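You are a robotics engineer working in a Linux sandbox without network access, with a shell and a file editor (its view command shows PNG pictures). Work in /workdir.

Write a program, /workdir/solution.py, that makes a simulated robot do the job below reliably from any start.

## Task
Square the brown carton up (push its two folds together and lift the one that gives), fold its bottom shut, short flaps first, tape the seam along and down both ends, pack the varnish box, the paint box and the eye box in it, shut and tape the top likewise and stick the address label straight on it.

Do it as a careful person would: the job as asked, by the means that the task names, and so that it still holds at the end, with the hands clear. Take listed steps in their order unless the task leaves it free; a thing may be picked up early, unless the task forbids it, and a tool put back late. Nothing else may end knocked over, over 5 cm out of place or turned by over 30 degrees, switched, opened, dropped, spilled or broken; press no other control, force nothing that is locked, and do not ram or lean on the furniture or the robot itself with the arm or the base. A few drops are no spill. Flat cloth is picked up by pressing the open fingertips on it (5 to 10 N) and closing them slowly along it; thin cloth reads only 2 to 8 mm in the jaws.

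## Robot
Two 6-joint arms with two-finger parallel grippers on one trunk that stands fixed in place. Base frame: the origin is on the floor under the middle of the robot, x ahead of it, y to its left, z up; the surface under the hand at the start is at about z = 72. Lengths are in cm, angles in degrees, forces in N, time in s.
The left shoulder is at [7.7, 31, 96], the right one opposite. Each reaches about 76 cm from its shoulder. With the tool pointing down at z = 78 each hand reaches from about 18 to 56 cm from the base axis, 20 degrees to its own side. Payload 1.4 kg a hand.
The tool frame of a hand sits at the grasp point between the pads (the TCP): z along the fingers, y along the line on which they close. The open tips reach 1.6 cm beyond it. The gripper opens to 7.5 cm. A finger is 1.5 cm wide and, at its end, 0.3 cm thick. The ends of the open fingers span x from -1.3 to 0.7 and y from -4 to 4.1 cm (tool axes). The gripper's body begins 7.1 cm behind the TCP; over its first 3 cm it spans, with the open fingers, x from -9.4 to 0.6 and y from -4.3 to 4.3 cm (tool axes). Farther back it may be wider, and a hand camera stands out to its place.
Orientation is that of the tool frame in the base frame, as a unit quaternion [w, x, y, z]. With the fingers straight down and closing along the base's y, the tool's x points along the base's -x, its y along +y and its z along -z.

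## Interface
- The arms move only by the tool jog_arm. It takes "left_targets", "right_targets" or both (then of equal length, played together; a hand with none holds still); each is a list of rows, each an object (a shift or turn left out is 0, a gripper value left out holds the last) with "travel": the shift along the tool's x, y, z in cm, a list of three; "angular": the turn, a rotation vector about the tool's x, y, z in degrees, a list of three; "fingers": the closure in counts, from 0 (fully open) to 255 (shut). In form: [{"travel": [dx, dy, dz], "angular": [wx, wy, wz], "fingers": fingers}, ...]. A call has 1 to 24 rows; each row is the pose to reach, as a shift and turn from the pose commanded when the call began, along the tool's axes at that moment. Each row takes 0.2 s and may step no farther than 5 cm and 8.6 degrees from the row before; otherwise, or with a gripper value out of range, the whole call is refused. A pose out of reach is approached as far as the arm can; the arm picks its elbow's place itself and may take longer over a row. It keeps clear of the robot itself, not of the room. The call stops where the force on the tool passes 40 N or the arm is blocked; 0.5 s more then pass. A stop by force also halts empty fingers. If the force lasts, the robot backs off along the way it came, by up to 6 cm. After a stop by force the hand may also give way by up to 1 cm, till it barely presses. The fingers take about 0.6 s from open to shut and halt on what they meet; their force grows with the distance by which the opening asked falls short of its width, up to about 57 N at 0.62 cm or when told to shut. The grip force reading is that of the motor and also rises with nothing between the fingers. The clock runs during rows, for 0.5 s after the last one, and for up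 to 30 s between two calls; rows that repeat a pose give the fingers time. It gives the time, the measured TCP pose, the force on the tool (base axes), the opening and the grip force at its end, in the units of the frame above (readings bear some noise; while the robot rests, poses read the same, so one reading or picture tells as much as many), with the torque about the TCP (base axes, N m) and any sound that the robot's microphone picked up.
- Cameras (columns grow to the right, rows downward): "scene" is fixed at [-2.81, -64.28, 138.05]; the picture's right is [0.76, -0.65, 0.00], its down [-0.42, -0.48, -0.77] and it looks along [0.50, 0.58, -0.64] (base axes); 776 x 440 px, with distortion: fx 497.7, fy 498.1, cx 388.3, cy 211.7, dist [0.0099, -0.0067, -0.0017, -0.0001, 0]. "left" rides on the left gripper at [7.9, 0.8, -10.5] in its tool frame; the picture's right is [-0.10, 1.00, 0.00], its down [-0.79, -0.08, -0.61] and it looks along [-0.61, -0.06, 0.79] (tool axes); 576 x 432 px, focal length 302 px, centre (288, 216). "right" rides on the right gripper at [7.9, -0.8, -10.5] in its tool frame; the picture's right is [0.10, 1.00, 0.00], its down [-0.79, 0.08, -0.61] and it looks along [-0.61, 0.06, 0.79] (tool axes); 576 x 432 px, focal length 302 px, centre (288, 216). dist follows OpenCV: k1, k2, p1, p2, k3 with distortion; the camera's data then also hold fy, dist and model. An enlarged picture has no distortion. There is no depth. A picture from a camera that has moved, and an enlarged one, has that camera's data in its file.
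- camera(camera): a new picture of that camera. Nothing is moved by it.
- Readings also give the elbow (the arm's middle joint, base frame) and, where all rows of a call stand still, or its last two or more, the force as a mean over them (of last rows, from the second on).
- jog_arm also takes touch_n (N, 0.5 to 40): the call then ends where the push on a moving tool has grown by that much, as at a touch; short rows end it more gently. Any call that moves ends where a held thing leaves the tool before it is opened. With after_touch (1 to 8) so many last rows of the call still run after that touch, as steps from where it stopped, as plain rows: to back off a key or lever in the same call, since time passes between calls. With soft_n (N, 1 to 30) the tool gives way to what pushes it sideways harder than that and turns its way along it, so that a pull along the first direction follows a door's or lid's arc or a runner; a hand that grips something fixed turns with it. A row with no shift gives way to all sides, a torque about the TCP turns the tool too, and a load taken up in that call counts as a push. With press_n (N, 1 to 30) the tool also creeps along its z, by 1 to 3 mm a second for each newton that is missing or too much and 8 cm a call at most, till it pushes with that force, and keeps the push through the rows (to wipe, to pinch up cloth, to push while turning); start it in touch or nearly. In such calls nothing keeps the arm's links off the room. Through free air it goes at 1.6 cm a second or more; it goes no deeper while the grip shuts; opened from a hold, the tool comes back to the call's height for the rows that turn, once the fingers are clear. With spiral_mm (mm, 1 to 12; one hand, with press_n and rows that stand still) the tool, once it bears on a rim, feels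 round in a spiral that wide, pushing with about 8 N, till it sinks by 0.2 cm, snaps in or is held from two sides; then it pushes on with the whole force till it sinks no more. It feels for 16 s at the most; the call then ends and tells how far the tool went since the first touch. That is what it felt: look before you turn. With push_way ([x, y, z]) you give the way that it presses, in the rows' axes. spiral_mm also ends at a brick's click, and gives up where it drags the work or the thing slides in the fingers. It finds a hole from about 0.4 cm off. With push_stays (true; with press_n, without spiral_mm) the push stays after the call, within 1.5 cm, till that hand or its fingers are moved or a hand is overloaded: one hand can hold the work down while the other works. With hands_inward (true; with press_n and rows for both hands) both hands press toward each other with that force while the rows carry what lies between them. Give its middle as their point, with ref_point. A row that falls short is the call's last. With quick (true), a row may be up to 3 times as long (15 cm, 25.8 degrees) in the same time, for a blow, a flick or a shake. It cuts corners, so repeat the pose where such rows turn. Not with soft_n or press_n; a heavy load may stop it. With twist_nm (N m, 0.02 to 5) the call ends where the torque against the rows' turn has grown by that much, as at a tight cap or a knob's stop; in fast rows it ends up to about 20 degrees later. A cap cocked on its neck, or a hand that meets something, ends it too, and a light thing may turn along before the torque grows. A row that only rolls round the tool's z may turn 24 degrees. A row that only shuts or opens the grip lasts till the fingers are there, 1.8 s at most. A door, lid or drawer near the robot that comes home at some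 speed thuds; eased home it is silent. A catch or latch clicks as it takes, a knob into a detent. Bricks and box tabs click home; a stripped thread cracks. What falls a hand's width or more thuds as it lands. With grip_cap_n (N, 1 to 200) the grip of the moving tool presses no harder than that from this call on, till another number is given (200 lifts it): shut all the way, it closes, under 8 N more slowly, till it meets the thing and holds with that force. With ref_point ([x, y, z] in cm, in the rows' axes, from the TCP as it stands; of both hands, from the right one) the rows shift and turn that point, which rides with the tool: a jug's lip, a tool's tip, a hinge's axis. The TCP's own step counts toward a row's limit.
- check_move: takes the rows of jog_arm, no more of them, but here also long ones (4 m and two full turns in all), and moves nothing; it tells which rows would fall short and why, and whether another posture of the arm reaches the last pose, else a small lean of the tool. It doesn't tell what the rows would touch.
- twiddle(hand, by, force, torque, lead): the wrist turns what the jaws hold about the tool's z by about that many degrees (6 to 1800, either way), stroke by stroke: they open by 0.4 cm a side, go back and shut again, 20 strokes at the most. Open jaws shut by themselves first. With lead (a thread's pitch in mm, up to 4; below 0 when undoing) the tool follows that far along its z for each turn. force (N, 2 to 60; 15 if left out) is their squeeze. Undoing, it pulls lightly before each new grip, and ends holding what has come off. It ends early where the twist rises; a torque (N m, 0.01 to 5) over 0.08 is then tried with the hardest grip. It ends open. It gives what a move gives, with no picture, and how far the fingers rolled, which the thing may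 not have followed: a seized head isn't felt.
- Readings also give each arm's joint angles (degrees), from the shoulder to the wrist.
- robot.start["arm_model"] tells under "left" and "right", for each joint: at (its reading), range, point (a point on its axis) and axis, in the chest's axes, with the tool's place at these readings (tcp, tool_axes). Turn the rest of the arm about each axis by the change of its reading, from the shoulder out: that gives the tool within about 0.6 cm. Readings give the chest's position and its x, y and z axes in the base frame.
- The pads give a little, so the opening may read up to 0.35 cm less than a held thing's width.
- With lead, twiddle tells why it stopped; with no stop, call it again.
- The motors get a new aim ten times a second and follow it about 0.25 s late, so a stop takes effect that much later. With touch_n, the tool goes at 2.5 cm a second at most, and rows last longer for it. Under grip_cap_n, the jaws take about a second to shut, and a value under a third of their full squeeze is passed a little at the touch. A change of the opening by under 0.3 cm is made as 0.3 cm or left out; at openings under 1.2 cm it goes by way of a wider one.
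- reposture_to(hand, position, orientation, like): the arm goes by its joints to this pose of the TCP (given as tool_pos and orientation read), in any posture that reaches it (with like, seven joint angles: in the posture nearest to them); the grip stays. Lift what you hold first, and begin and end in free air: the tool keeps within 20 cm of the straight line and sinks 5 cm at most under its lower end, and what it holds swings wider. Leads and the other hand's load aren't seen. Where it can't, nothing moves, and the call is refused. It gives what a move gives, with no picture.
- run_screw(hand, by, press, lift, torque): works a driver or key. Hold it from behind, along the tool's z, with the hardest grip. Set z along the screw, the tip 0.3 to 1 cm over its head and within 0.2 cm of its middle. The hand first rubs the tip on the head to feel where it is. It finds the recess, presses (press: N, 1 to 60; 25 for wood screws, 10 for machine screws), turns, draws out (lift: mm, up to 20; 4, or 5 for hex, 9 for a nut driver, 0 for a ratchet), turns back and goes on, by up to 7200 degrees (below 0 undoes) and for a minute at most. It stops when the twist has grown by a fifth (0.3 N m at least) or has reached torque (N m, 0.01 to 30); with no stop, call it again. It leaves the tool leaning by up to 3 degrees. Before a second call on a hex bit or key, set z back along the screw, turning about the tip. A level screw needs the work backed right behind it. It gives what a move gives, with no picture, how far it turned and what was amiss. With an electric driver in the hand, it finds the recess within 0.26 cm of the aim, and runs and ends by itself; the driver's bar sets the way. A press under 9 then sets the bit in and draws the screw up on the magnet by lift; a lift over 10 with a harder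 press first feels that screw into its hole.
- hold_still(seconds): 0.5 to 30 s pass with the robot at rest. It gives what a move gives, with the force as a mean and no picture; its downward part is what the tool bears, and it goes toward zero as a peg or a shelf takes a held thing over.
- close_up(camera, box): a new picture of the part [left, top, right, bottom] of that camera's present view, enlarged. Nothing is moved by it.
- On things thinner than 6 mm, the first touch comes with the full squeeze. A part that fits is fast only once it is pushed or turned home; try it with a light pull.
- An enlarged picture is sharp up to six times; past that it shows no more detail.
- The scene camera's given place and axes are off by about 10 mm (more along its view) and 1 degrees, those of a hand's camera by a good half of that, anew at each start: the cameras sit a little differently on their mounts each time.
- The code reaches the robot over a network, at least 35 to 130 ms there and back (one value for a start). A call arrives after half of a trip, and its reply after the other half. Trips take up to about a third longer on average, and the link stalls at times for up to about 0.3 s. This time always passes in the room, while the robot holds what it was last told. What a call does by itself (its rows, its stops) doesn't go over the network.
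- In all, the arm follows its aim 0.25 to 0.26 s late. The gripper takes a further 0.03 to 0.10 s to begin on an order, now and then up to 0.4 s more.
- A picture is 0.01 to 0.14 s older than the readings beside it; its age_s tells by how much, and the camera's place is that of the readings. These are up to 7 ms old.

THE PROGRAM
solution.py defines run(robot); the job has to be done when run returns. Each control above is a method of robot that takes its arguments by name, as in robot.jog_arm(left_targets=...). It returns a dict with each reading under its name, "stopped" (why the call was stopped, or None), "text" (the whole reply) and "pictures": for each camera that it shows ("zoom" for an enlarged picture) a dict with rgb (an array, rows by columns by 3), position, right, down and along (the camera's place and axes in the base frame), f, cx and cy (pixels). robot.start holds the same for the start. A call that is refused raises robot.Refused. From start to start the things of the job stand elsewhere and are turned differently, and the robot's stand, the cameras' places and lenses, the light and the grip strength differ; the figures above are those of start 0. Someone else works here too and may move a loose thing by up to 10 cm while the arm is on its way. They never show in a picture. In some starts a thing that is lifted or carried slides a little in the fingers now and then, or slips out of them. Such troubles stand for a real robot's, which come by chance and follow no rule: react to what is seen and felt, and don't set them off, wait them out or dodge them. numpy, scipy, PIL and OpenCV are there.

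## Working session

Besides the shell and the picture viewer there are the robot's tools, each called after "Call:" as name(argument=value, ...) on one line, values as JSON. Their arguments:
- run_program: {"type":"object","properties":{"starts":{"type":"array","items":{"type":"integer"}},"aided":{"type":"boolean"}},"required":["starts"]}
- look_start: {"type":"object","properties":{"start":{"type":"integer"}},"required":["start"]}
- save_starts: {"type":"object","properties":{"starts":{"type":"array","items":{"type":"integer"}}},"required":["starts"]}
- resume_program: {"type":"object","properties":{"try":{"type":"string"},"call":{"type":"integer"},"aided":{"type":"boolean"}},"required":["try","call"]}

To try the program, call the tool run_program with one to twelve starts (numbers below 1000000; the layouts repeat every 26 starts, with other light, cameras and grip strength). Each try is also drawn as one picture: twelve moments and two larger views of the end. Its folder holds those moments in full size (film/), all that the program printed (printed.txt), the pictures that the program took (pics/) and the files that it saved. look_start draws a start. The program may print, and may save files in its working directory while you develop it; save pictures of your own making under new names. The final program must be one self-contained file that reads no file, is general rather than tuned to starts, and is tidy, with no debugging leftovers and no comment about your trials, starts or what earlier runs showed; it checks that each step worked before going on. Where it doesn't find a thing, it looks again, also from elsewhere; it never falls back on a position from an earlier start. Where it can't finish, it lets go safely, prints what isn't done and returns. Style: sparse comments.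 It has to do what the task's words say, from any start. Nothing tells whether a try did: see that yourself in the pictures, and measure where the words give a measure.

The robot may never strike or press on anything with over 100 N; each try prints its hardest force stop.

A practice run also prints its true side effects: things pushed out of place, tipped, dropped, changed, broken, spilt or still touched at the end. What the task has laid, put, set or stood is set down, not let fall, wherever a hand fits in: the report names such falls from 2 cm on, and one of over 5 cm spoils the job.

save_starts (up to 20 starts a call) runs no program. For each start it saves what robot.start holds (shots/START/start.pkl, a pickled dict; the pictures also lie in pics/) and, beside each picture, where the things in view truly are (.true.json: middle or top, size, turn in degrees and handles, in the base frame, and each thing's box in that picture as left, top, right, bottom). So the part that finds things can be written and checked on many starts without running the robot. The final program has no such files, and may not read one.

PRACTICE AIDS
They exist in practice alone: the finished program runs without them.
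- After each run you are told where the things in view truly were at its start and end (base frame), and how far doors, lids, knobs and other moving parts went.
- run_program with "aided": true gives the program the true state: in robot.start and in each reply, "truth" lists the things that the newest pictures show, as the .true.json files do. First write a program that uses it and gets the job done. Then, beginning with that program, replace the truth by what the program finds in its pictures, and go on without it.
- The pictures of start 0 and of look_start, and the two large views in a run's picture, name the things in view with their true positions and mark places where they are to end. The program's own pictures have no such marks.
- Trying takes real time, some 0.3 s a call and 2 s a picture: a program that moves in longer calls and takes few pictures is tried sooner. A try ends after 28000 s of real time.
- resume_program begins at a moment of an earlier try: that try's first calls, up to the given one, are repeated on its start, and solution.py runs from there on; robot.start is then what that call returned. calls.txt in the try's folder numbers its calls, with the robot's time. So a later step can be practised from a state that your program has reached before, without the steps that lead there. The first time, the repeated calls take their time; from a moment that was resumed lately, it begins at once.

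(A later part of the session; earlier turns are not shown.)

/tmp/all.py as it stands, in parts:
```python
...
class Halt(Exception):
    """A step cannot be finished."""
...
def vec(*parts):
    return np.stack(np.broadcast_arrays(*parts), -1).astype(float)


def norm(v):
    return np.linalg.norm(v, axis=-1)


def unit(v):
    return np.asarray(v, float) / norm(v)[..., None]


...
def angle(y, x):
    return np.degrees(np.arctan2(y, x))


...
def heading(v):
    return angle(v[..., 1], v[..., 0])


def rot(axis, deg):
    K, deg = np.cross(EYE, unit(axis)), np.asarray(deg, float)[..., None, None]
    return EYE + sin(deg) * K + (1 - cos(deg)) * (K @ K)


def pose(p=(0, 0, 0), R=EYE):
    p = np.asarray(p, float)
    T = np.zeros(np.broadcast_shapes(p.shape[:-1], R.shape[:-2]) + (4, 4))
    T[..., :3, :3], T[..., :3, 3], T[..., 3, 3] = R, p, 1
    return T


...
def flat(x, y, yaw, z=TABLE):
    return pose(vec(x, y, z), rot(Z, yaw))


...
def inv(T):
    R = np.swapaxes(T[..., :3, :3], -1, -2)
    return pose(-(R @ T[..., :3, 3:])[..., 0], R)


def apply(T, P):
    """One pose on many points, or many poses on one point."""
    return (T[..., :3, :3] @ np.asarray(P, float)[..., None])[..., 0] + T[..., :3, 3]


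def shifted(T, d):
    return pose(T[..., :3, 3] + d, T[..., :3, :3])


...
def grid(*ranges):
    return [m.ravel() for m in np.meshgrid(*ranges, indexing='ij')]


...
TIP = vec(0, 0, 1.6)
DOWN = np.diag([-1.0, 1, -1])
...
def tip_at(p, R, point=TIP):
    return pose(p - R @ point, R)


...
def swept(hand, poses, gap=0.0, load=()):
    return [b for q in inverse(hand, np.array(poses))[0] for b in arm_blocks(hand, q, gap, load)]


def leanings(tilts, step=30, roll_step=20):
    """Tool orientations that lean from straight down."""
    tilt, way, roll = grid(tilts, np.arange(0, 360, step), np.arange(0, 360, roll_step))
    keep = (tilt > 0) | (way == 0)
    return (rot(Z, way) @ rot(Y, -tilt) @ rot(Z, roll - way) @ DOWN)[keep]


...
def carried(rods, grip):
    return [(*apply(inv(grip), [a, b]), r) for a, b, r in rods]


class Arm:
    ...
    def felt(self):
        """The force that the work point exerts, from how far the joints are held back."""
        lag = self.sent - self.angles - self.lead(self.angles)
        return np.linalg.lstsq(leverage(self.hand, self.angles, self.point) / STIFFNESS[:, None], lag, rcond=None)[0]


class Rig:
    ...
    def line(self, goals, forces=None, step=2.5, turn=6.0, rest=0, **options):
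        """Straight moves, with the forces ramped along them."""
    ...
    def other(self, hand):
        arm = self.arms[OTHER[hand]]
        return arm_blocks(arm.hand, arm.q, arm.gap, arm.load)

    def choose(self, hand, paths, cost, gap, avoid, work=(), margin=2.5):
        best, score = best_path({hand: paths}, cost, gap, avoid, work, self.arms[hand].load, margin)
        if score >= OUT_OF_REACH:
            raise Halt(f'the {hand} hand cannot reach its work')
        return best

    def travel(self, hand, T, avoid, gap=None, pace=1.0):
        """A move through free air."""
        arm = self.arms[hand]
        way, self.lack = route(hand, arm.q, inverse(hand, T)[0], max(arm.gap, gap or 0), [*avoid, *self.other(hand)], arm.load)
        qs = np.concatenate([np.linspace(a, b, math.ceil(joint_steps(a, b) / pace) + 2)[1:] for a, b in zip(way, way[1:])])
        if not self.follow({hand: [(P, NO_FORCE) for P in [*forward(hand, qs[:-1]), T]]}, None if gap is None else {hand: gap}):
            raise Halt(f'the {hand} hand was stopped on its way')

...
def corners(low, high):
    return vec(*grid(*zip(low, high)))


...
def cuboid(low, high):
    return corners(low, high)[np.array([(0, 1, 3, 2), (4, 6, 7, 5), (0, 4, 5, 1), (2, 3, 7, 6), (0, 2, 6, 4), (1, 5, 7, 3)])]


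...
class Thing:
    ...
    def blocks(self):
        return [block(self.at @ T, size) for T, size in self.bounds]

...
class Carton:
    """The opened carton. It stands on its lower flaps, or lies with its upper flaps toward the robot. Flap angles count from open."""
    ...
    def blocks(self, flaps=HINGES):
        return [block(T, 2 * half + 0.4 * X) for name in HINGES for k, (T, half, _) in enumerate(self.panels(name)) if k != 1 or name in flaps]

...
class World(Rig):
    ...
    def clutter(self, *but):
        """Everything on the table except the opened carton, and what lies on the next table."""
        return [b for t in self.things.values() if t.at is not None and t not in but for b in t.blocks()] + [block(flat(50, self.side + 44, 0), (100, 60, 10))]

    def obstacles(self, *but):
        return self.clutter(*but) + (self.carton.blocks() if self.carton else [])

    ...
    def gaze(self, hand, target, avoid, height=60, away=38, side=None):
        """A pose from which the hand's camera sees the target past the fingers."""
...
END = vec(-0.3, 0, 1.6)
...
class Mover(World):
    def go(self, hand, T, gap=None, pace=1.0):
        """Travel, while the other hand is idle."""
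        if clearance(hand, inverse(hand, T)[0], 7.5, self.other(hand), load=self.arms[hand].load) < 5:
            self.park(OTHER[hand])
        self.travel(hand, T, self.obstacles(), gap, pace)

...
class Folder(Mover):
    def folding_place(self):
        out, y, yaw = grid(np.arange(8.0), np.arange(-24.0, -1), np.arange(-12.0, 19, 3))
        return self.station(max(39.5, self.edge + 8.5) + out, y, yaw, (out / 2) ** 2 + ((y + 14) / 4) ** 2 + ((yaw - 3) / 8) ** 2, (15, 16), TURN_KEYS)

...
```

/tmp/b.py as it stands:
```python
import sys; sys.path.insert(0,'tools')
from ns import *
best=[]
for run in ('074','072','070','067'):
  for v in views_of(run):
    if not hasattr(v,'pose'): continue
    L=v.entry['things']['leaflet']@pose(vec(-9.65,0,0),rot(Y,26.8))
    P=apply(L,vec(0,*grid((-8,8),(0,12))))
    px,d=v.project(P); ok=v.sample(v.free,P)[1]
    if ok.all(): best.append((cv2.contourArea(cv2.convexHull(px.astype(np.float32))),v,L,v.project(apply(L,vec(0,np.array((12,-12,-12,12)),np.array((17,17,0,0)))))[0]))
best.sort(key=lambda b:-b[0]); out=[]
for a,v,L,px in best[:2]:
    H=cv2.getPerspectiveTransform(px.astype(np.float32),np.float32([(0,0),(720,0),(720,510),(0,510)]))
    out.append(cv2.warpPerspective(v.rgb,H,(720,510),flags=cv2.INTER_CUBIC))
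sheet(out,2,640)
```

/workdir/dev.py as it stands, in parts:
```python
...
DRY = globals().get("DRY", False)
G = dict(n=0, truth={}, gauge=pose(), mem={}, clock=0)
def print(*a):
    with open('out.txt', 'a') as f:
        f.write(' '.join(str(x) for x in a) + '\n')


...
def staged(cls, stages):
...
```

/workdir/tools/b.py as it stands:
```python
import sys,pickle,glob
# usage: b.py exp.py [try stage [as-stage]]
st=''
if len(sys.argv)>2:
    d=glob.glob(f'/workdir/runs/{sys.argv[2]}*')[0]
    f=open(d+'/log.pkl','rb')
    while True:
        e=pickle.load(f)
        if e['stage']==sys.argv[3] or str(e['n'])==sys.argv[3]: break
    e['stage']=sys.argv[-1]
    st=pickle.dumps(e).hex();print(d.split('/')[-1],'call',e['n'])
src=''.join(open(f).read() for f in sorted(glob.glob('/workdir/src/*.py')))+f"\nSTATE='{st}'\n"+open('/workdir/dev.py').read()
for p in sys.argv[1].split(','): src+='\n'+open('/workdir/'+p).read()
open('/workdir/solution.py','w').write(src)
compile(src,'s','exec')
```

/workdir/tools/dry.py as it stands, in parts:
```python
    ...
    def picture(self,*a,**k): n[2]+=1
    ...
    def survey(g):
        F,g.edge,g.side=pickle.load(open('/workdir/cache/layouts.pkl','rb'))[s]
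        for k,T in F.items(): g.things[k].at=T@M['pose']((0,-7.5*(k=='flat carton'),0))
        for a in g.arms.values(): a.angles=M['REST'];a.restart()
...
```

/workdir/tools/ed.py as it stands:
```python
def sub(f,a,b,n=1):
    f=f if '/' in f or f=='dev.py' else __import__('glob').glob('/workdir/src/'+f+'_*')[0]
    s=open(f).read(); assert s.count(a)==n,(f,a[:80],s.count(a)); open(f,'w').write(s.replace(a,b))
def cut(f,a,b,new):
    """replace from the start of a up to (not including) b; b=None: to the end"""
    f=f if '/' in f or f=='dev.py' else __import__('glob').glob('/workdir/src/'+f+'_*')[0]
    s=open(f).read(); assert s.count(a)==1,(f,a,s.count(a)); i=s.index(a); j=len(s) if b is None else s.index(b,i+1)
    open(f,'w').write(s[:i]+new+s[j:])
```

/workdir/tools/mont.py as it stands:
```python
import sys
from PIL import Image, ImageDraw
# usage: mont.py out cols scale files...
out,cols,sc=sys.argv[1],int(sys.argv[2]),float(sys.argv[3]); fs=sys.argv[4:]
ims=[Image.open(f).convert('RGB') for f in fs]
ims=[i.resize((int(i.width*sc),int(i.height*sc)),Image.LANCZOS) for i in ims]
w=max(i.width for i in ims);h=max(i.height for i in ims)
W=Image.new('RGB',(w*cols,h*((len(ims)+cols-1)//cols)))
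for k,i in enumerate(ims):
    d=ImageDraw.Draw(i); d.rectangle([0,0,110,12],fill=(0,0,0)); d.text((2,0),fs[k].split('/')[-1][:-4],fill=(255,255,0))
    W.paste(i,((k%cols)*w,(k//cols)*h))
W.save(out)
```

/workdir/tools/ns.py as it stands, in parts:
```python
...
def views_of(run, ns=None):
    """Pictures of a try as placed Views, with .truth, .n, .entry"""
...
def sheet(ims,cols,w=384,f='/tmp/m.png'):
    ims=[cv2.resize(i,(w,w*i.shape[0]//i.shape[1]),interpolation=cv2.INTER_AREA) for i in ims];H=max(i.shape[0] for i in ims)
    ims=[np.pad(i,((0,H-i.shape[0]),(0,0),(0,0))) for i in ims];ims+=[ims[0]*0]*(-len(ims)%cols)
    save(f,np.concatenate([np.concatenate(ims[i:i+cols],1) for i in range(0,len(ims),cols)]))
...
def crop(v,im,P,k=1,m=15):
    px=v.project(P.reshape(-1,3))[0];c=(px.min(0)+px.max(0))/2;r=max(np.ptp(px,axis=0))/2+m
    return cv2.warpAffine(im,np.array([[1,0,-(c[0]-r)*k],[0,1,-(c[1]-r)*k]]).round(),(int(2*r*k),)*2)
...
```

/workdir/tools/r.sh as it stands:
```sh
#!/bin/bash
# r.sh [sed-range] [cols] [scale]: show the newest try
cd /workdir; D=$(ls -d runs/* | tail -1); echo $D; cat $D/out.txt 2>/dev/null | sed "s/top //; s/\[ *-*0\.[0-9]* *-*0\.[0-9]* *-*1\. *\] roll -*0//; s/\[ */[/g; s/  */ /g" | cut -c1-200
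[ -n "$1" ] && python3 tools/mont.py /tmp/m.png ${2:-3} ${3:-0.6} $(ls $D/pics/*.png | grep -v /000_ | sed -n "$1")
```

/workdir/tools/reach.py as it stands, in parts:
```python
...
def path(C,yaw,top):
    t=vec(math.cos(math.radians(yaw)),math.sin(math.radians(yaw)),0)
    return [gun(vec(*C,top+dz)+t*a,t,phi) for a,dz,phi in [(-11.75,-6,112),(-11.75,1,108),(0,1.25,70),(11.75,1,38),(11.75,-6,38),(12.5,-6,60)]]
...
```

View /tmp/m.png

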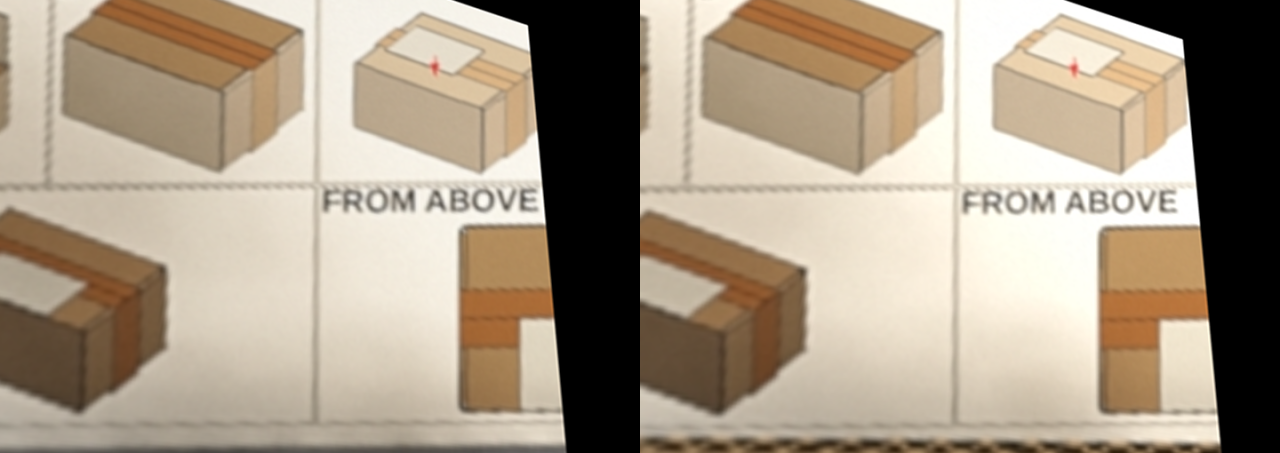

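```bash
cd /workdir && cat > src/k_label.py <<'E'


# --------------------------------------------------------------- labelling

LENGTH, WIDTH = 11.4, 7.6
LAYING_DIP = 25


def pinch(dip, roll):
    """A grip on the label's end in the label's frame, with one finger above the other, dipping by an angle."""
    return tip_at(vec(1.9 - LENGTH / 2, 0, 0), rot(Y, dip - 90) @ DOWN @ rot(Z, roll))


def label_faces(frames, sag):
    """The label's thirds, the second and the last of which hang down more and more."""
    T, faces = frames @ pose(-LENGTH / 2 * X), []
    for bend in (1, 0.5, 0):
        faces.append(apply(T[:, None], cuboid((0, -WIDTH / 2, 0), (LENGTH / 3, WIDTH / 2, 0))[5]))
        T = T @ pose(LENGTH / 3 * X, rot(Y, bend * sag))
    return [(np.stack(faces, 1), 1 + np.arange(3) / 99)]


class Labeller(Packer):
    def see_label(self, frame, sag, spread):
        """The label's frame near this one, as the right camera sees it from above, or None."""
        self.travel('right', self.gaze('right', frame[:3, 3], self.obstacles() + self.other('right'), 65, 28, heading(frame[:3, 0])), self.obstacles(), 7.5)
        frames = lambda P: frame @ flat(P[:, 0], P[:, 1], P[:, 2], 0)
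        P, area, like = fit([self.picture(c) for c in ('right', 'scene')], lambda P: label_faces(frames(P), P[:, 3]), [('white', 'grey dark')], (0, 0, 0, sag), spread)
        print('  label', P, area, like)
        return frames(P[None])[0] if area > 40 and like > 0.3 else None

    def peel_label(self, goal):
        """Pinch the label's free end and draw it off the feeder. Gives the grip's roll."""
        dip, roll = grid(np.arange(0, 41, 5), (90, 270))
        grips = pose(vec(-2.6, 0, 7.6)) @ pinch(dip, roll)
        paths = np.stack([grips @ pose(-5 * Z), grips, shifted(grips, vec(-2, 0, 2)), shifted(grips, vec(-4, 0, 10))], 1)
        lays = shifted(goal @ pinch(LAYING_DIP, roll)[:, None], vec(0, 0, (1, 11)))
        i = self.choose('left', np.concatenate([self.feeder.at @ paths, lays], 1), (dip / 10) ** 2, 3, [], self.obstacles(), 1.5)
        before, on, pulled, lifted = self.feeder.at @ paths[i]
        self.left.point = TIP
        self.go('left', before, 3)
        self.line({'left': on}, step=1, rest=1)
        self.grip('left', 0, 6, grip_cap_n=15)
        self.line({'left': pulled}, step=0.7)
        self.line({'left': lifted}, step=1)
        self.left.load = carried([(vec(0, y, 0), vec(4, y, -3), 2) for y in (-2, 2)], pinch(0, roll[i]))
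        return roll[i]

    def wiper(self, goal, avoid):
        """The right hand's pose as a function of its fingertips' place on the label."""
        Rs = leanings(np.arange(8, 41, 8), 20, 30)
        paths = np.stack([goal @ tip_at(vec(*p), Rs, END) for p in ((4.5, 0, 5), (4.5, 0, 0), (-0.5, 0, 0))], 1)
        R = Rs[self.choose('right', paths, (Rs[:, 0, 0] * 3) ** 2 + norm(Rs[:, :, 2] - unit(vec(-0.4, 0, -1))) * 4, 0, self.clutter() + avoid, self.carton.blocks(), 1.5)]
        self.right.point = END
        return lambda *p: goal @ tip_at(vec(*p), R, END)

    def lay_label(self, goal, roll):
        arm, along, grip = self.left, goal[:3, 0], pinch(LAYING_DIP, roll)
        self.go('left', shifted(goal @ grip, 11 * Z), pace=0.6)
        seen = self.see_label(arm.at @ inv(pinch(0, roll)), 14, (0.6, 0.6, 4, 6))
        if seen is None:
            raise Halt('the label has left the fingers')
        down = goal @ pose(vec(1.9 - LENGTH / 2, 0, 0), rot(Y, LAYING_DIP)) @ pose(vec(LENGTH / 2 - 1.9, 0, 0)) @ inv(seen) @ arm.at
        wiper = self.wiper(goal, swept('left', [down], 1.5))
        self.watch('over')
        for ahead, up in ((2.2, 7), (2.2, 5.8), (0.9, 3.8), (0.2, 2), (0, 0.7)):
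            self.line({'left': shifted(down, ahead * along + up * Z)}, step=0.7)
            self.watch('lower')
        arm.load = []
        self.travel('right', wiper(4.5, 0, 5), self.obstacles(), 0)
        self.line({'right': wiper(4.5, 0, 0)}, {'right': -6 * Z}, step=1, rest=2)
        self.watch('pressed', ('scene',))
        for x in (2, 0):
            self.line({'right': wiper(x, 0, 1.5)}, step=1)
            self.line({'right': wiper(x, 0, 0)}, {'right': -6 * Z}, step=1, rest=2)
        self.watch('dabbed', ('scene',))
        self.line({'left': shifted(down, 1.1 * Z)}, gaps={'left': 1.4}, rest=3)
        self.watch('opened', ('left', 'scene'))
        self.line({'left': shifted(down, 1.3 * Z - 3.5 * along)}, step=0.6)
        self.watch('back', ('left', 'scene'))
        self.line({'left': shifted(down, 5 * Z - 5 * along)}, step=1)
        self.line({'right': wiper(0, 0, 4)})
        self.watch('off', ('left', 'scene'))
        self.see_label(goal, 0, (1, 1, 4, 0))
        self.watch('seen')

    def label(self):
        goal = self.carton.rim @ flat(-3.4, 0, -90, 0.05)
        self.lay_label(goal, self.peel_label(goal))
E
cat > exp/j7.py <<'E'
Job = Labeller
def fake(g):
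    g.survey()
    g.fold_place = g.folding_place()
    g.flat.at = None
    for b in g.boxes: b.at = None
    g.carton = Carton(**g.fold_place, lower=90, near=90, far=90, left=90, right=90)
def watch(g, tag, cams=('right',)):
    if DRY: return
    for c in cams: g.picture(c)
    t = G['now'].get('address label')
    a = g.left
    print('   ', G['n'], tag, apply(inv(g.carton.rim), a.tip), a.felt().round(1), a.gap, t and (apply(inv(g.carton.rim) @ G['gauge'], t['centre']).round(1), t['yaw'], t['tilt'], t['foot_top_z']))
Labeller.watch = watch
if DRY:
    fit = lambda v, m, c, guess, *a, **k: (vec(*guess), 99, 1)
def label(g):
    g.carton = replace(g.carton, near=90, far=90, left=90, right=90)
    g.label()
run = staged(Job, [('fake', fake), ('label', label)])
E
python3 tools/b.py exp/j7.py && timeout 550 python3 tools/dry.py all | sed 's/calls.*//; s/skew.*r85//' | grep -v folding_place | tr '\n' ' ' | sed 's/--- /\n/g' | cut -c1-330
```

```text
0    score 12 ['left'] ['label', 'peel_label'] 0 [1.4 0.6 1.9 5.4 2.8 5.4] z [ 0.91  0.22 -0.34] x [ 0.23 -0.97  0.  ] 
1    score 28 ['left'] ['label', 'peel_label'] 1 [2.7 0.1 1.6 5.4 2.6 5.4] z [ 0.71  0.29 -0.64] x [-0.37  0.93 -0.  ] HALT Halt('the left hand cannot reach its work') [('label', 2030), ('label', 1796), ('lay_label', 1786), ('line', 448), ('follow', 420), ('command', 389)] 
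2    score 8 ['left'] ['label', 'peel_label'] 18 [2.2 0.6 1.5 5.4 2.8 5.4] z [ 0.88 -0.22 -0.42] x [-0.24 -0.97  0.  ] 
3  
4    score 6 ['left'] ['label', 'peel_label'] 11 [3.6 5.4 5.4 5.4 2.8 5.4] z [ 0.91  0.   -0.42] x [ 0. -1.  0.] 
5  
6  HALT Halt('the left hand cannot reach its work') [('label', 2030), ('label', 1796), ('lay_label', 1788), ('line', 448), ('follow', 420), ('command', 389)] 
7  
8  
9    score 6 ['left'] ['label', 'peel_label'] 6 [5.4 5.4 5.4 5.4 2.8 5.4] z [ 0.86 -0.29 -0.42] x [-0.32 -0.95  0.  ] 
10    score 9 ['left'] ['label', 'peel_label'] 11 [5.4 5.4 5.4 5.4 2.8 5.4] z [ 0.85 -0.18 -0.5 ] x [-0.21 -0.98  0.  ] 
11    score 20 ['left'] ['label', 'peel_label'] 1 [1.7 0.3 1.3 5.4 2.6 5.4] z [ 0.79  0.2  -0.57] x [-0.24  0.97 -0.  ] HALT Halt('the left hand cannot reach its work') [('label', 2030), ('label', 1796), ('lay_label', 1786), ('line', 448), ('follow', 420), ('command', 389)] 
12  
13  
14    score 9 ['left'] ['label', 'peel_label'] 11 [5.4 5.4 5.4 5.4 2.8 5.4] z [ 0.87 -0.01 -0.5 ] x [-0.01 -1.    0.  ] 
15  
16  
17  
18  HALT Halt('the left hand cannot reach its work') [('label', 2030), ('label', 1796), ('lay_label', 1786), ('line', 448), ('follow', 420), ('command', 389)] 
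19    score 14 ['left'] ['label', 'peel_label'] 2 [0.6 1.7 1.9 5.4 2.6 5.4] z [ 0.71  0.5  -0.5 ] x [-0.57  0.82 -0.  ] HALT Halt('the left hand cannot reach its work') [('label', 2030), ('label', 1796), ('lay_label', 1786), ('line', 448), ('follow', 420), ('command', 389)] 
20  
21    score 9 ['left'] ['label', 'peel_label'] 12 [5.4 5.4 5.4 5.4 2.8 5.4] z [ 0.87  0.   -0.5 ] x [ 0. -1.  0.] 
22  
23  
24  
25    score 7 ['left'] ['label', 'peel_label'] 5 [2.8 3.4 4.4 5.4 2.8 5.4] z [ 0.91 -0.   -0.42] x [-0. -1.  0.] 
```

```bash
cd /workdir && python3 tools/b.py exp/j7.py 074_start39 label
```

```text
074_start39 call 729
```

Call:
resume_program(try="074_start39", call=729, aided=true)

```text
start 39: the program ran to its end; ended at 1340 s after 11 calls; force stops 0; side effects: order label is still touched; picture: runs/075_start39/film.png
truly, at the start (base frame, cm): varnish box middle [31.8, 23.4, 74.1], turned -7.0 degrees; brown carton inside top [31.9, -6.5, 79.8], turned -80.0 degrees; paint box middle [39.4, 12.9, 73.6], turned 85.0 degrees; eye box middle [43.6, 26.8, 73.4], turned -158.0 degrees; address label middle [57.8, 16.0, 79.5], turned -79.0 degrees; brown carton left bottom flap middle [27.4, -4.2, 72.8], turned to 0.0 degrees (shut 90.0, open 0.0); brown carton left wall middle [35.8, -2.8, 72.8], turned to 2.0 degrees (shut 90.0, open 0.0); brown carton front bottom flap middle [27.5, -7.2, 72.2], turned to 0.0 degrees (shut 90.0, open 0.0); brown carton left top flap middle [44.2, -1.3, 72.8], turned to 0.0 degrees (shut 90.0, open 0.0); brown carton back bottom flap middle [30.0, -22.0, 73.1], turned to 0.0 degrees (shut 90.0, open 0.0); brown carton back wall middle [38.8, -20.5, 73.1], turned to 178.0 degrees (shut 90.0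, open 0.0); brown carton front top flap middle [45.1, -4.2, 72.2], turned to 0.0 degrees (shut 90.0, open 0.0); brown carton right bottom flap middle [30.9, -24.9, 72.4], turned to -0.0 degrees (shut 90.0, open 0.0); brown carton right wall middle [39.3, -23.5, 72.4], turned to 2.0 degrees (shut 90.0, open 0.0); brown carton back top flap middle [47.6, -19.0, 73.1], turned to 0.0 degrees (shut 90.0, open 0.0); brown carton right top flap middle [47.7, -22.1, 72.4], turned to -0.0 degrees (shut 90.0, open 0.0)
truly, at the end (base frame, cm): brown carton middle [46.9, -15.6, 77.2], turned -92.0 degrees; varnish box middle [43.8, -16.0, 74.9], turned 86.0 degrees; address label middle [36.6, -14.3, 90.4], turned 179.0 degrees; brown carton left top flap middle [39.4, -8.6, 81.9], turned to 90.0 degrees (shut 90.0, open 0.0); brown carton back top flap middle [35.3, -15.3, 82.3], turned to 90.3 degrees (shut 90.0, open 0.0); brown carton front top flap middle [43.1, -15.5, 82.3], turned to 90.3 degrees (shut 90.0, open 0.0); brown carton right top flap middle [39.0, -22.3, 81.9], turned to 90.0 degrees (shut 90.0, open 0.0); brown carton left wall middle [39.5, -4.7, 77.2], turned to 89.9 degrees (shut 90.0, open 0.0); brown carton back wall middle [31.5, -15.2, 77.2], turned to 90.1 degrees (shut 90.0, open 0.0); brown carton right wall middle [38.9, -26.1, 77.2], turned to 89.9 degrees (shut 90.0, open 0.0); brown carton right bottom flap middle [39.0, -22.3, 72.5], turned to 89.7 degrees (shut 90.0, open 0.0); leaflet middle [67.5, -14.8, 85.3], turned -89.0 degrees; label feeder middle [60.3, 16.5, 75.7], turned -79.0 degrees
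truly, parts that move: brown carton left bottom flap turns from 90 (shut) to 0 (open) degrees: 0 at the start, 0 to 89.7 on the way, 89.7 at the end; brown carton left wall turns from 90 (shut) to 0 (open) degrees: 2 at the start, 2 to 89.9 on the way, 89.9 at the end; brown carton front bottom flap turns from 90 (shut) to 0 (open) degrees: 0 at the start, 0 to 90 on the way, 90 at the end; brown carton left top flap turns from 90 (shut) to 0 (open) degrees: 0 at the start, 0 to 90 on the way, 90 at the end; brown carton back bottom flap turns from 90 (shut) to 0 (open) degrees: 0 at the start, 0 to 0 on the way, 0 at the end; brown carton back wall turns from 90 (shut) to 0 (open) degrees: 178 at the start, 90.1 to 178 on the way, 90.1 at the end; brown carton front top flap turns from 90 (shut) to 0 (open) degrees: 0 at the start, 0 to 90.3 on the way, 90.3 at the end; brown carton right bottom flap turns from 90 (shut) to 0 (open) degrees: -0 at the start, -0 to 89.7 on the way, 89.7 at the end
```

```bash
cd /workdir && tools/r.sh; cat > /tmp/b.py <<'E'
import sys; sys.path.insert(0,'tools')
from ns import *
V=views_of(sys.argv[1],range(int(sys.argv[2]),2000)); out=[]
for v in V:
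    F=Carton(**v.entry['carton']).rim
    im=cv2.resize(v.rgb,None,fx=3,fy=3,interpolation=cv2.INTER_CUBIC)
    im=crop(v,im,apply(F,corners((-8,-8,0),(2,9,6))),3,0) if v.camera!='left' else v.rgb[:,72:504].copy()
    im=cv2.resize(im,(300,300),interpolation=cv2.INTER_AREA); cv2.putText(im,str(v.n),(5,20),0,.6,(255,255,0),2); out.append(im)
sheet(out,5,300)
E
python3 /tmp/b.py 075 730
```

```text
runs/075_start39
== label call 729 t 1315.3
 label [-0.31 0.58 1.18 17.8 ] 26.596210971835895 0.718798609317407
HALT Halt('the label has left the fingers') [('label', 2030), ('label', 1796), ('lay_label', 1769)]
```

View /tmp/m.png

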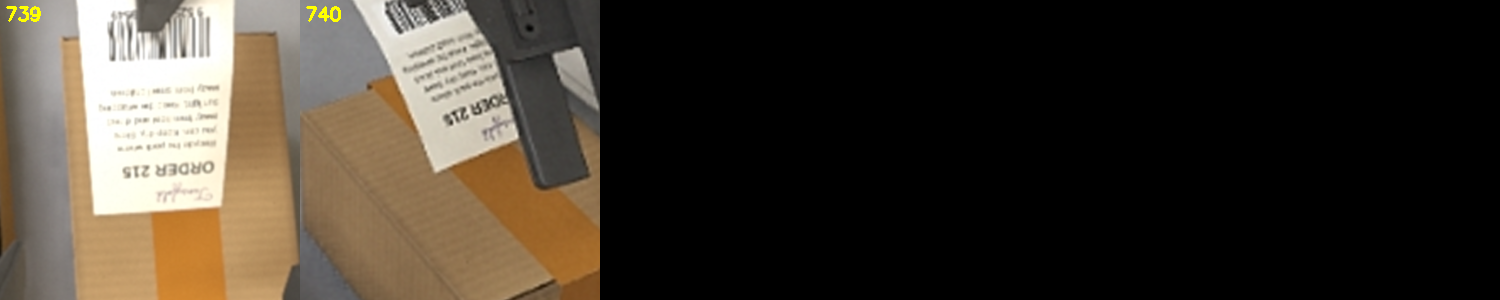

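```bash
cd /workdir && PYTHONPATH=tools python3 - <<'E'
from ed import *
sub('k','''self.obstacles(), 7.5)
        frames = lambda''','''self.obstacles(), 7.5)
        self.left.load = []
        frames = lambda''')
sub('k','''        arm.load = []
        self.travel('right', wiper''','''        self.travel('right', wiper''')
E
python3 tools/b.py exp/j7.py 074_start39 label
```

```text
074_start39 call 729
```

Call:
resume_program(try="074_start39", call=729, aided=true)

```text
start 39: the program ran to its end; ended at 1370 s after 44 calls; force stops 0; side effects: none; picture: runs/076_start39/film.png
truly, at the start (base frame, cm): varnish box middle [31.8, 23.4, 74.1], turned -7.0 degrees; brown carton inside top [31.9, -6.5, 79.8], turned -80.0 degrees; paint box middle [39.4, 12.9, 73.6], turned 85.0 degrees; eye box middle [43.6, 26.8, 73.4], turned -158.0 degrees; address label middle [57.8, 16.0, 79.5], turned -79.0 degrees; brown carton left bottom flap middle [27.4, -4.2, 72.8], turned to 0.0 degrees (shut 90.0, open 0.0); brown carton left wall middle [35.8, -2.8, 72.8], turned to 2.0 degrees (shut 90.0, open 0.0); brown carton front bottom flap middle [27.5, -7.2, 72.2], turned to 0.0 degrees (shut 90.0, open 0.0); brown carton left top flap middle [44.2, -1.3, 72.8], turned to 0.0 degrees (shut 90.0, open 0.0); brown carton back bottom flap middle [30.0, -22.0, 73.1], turned to 0.0 degrees (shut 90.0, open 0.0); brown carton back wall middle [38.8, -20.5, 73.1], turned to 178.0 degrees (shut 90.0, open 0.0); brown carton front top flap middle [45.1, -4.2, 72.2], turned to 0.0 degrees (shut 90.0, open 0.0); brown carton right bottom flap middle [30.9, -24.9, 72.4], turned to -0.0 degrees (shut 90.0, open 0.0); brown carton right wall middle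 [39.3, -23.5, 72.4], turned to 2.0 degrees (shut 90.0, open 0.0); brown carton back top flap middle [47.6, -19.0, 73.1], turned to 0.0 degrees (shut 90.0, open 0.0); brown carton right top flap middle [47.7, -22.1, 72.4], turned to -0.0 degrees (shut 90.0, open 0.0)
truly, at the end (base frame, cm): brown carton middle [46.9, -15.5, 77.2], turned -92.0 degrees; paint box middle [37.3, -15.9, 74.3], turned 88.0 degrees; address label middle [35.4, -15.4, 82.5], turned 177.0 degrees; brown carton left top flap middle [39.4, -8.5, 81.9], turned to 89.9 degrees (shut 90.0, open 0.0); brown carton left wall middle [39.5, -4.7, 77.2], turned to 89.9 degrees (shut 90.0, open 0.0); brown carton back top flap middle [35.3, -15.2, 82.3], turned to 90.2 degrees (shut 90.0, open 0.0); brown carton right top flap middle [39.0, -22.2, 81.9], turned to 89.9 degrees (shut 90.0, open 0.0); brown carton front top flap middle [43.0, -15.4, 82.3], turned to 90.2 degrees (shut 90.0, open 0.0); brown carton back wall middle [31.5, -15.1, 77.2], turned to 90.1 degrees (shut 90.0, open 0.0); brown carton right wall middle [38.9, -26.0, 77.2], turned to 89.9 degrees (shut 90.0, open 0.0); leaflet middle [67.5, -14.8, 85.3], turned -89.0 degrees; label feeder middle [60.3, 16.5, 75.7], turned -79.0 degrees; red tape gun middle [54.0, -54.6, 74.9], turned 22.0 degrees
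truly, parts that move: brown carton left bottom flap turns from 90 (shut) to 0 (open) degrees: 0 at the start, 0 to 89.7 on the way, 89.7 at the end; brown carton left wall turns from 90 (shut) to 0 (open) degrees: 2 at the start, 2 to 89.9 on the way, 89.9 at the end; brown carton front bottom flap turns from 90 (shut) to 0 (open) degrees: 0 at the start, 0 to 0 on the way, 0 at the end; brown carton left top flap turns from 90 (shut) to 0 (open) degrees: 0 at the start, 0 to 90 on the way, 89.9 at the end; brown carton back bottom flap turns from 90 (shut) to 0 (open) degrees: 0 at the start, 0 to 0 on the way, 0 at the end; brown carton back wall turns from 90 (shut) to 0 (open) degrees: 178 at the start, 90.1 to 178 on the way, 90.1 at the end; brown carton front top flap turns from 90 (shut) to 0 (open) degrees: 0 at the start, 0 to 90.3 on the way, 90.2 at the end; brown carton right bottom flap turns from 90 (shut) to 0 (open) degrees: -0 at the start, -0 to -0 on the way, -0 at the end
```

```bash
cd /workdir && tools/r.sh; cp /tmp/b.py tools/lab.py; python3 tools/lab.py 076 741
```

```text
runs/076_start39
== label call 729 t 1315.3
 label [-0.06 0.43 0.39 13.73] 129.16055041738292 0.6688699471050117
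 741 over [-3.35 3.77 10.94] [-0.1 0.3 0.4] 0.02 (array([-2.7, 1.1, 8. ]), 179.0, 40, [87.0, 93.9])
 743 lower [-3.78 1.5 7.02] [0.1 -0.1 -0.1] 0.02 (array([-3.1, -1.2, 4.1]), 178.0, 40, [83.1, 89.9])
 745 lower [-3.95 1.48 5.71] [0.3 -0. 0.3] 0.02 (array([-3.3, -1.5, 3.1]), 178.0, 35, [82.4, 88.6])
 747 lower [-3.92 2.75 3.68] [-0.1 0.9 0.5] 0.02 (array([-3.5, -0.9, 2.1]), 178.0, 22, [82.5, 86.6])
 749 lower [-3.98 3.41 1.86] [-0.1 1.4 0.5] 0.02 (array([-3.5, -0.4, 1.2]), 178.0, 7, [82.5, 84.8])
 751 lower [-3.98 3.46 1.23] [0.2 0.6 -0.4] 0.02 (array([-3.5, -0.4, 0.9]), 178.0, 0, [82.4, 84.2])
 754 pressed [-4.05 3.51 1.2 ] [0.1 0.7 -0.7] 0.02 (array([-3.6, -0.4, 0.9]), 178.0, 0, [82.5, 84.2])
 759 dabbed [-4.04 3.53 1.21] [0.2 0.6 -0.8] 0.02 (array([-3.6, -0.3, 0.9]), 177.0, 0, [82.5, 84.1])
 762 opened [-4.12 3.58 1.44] [0.4 0.3 -0.9] 1.43 (array([-3.6, -0.2, 0.6]), 177.0, 0, [82.5, 83.6])
 765 back [-3.84 7. 1.42] [-0.2 1.7 -0.1] 1.43 (array([-3.6, -0.2, 0.2]), 177.0, 0, [82.5, 82.8])
 769 off [-3.89 8.62 4.85] [-0.2 1.2 0.4] 1.43 (array([-3.6, -0.1, 0.1]), 177.0, 0, [82.5, 82.6])
 label [-0.14 -0.26 -0.43 0. ] 141.33976454940347 0.7951472371532236
 773 seen [-3.89 8.64 4.85] [-0.2 1.1 0.4] 1.43 (array([-3.6, -0.1, 0.1]), 177.0, 0, [82.5, 82.6])
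== end call 773 t 1369.3
```

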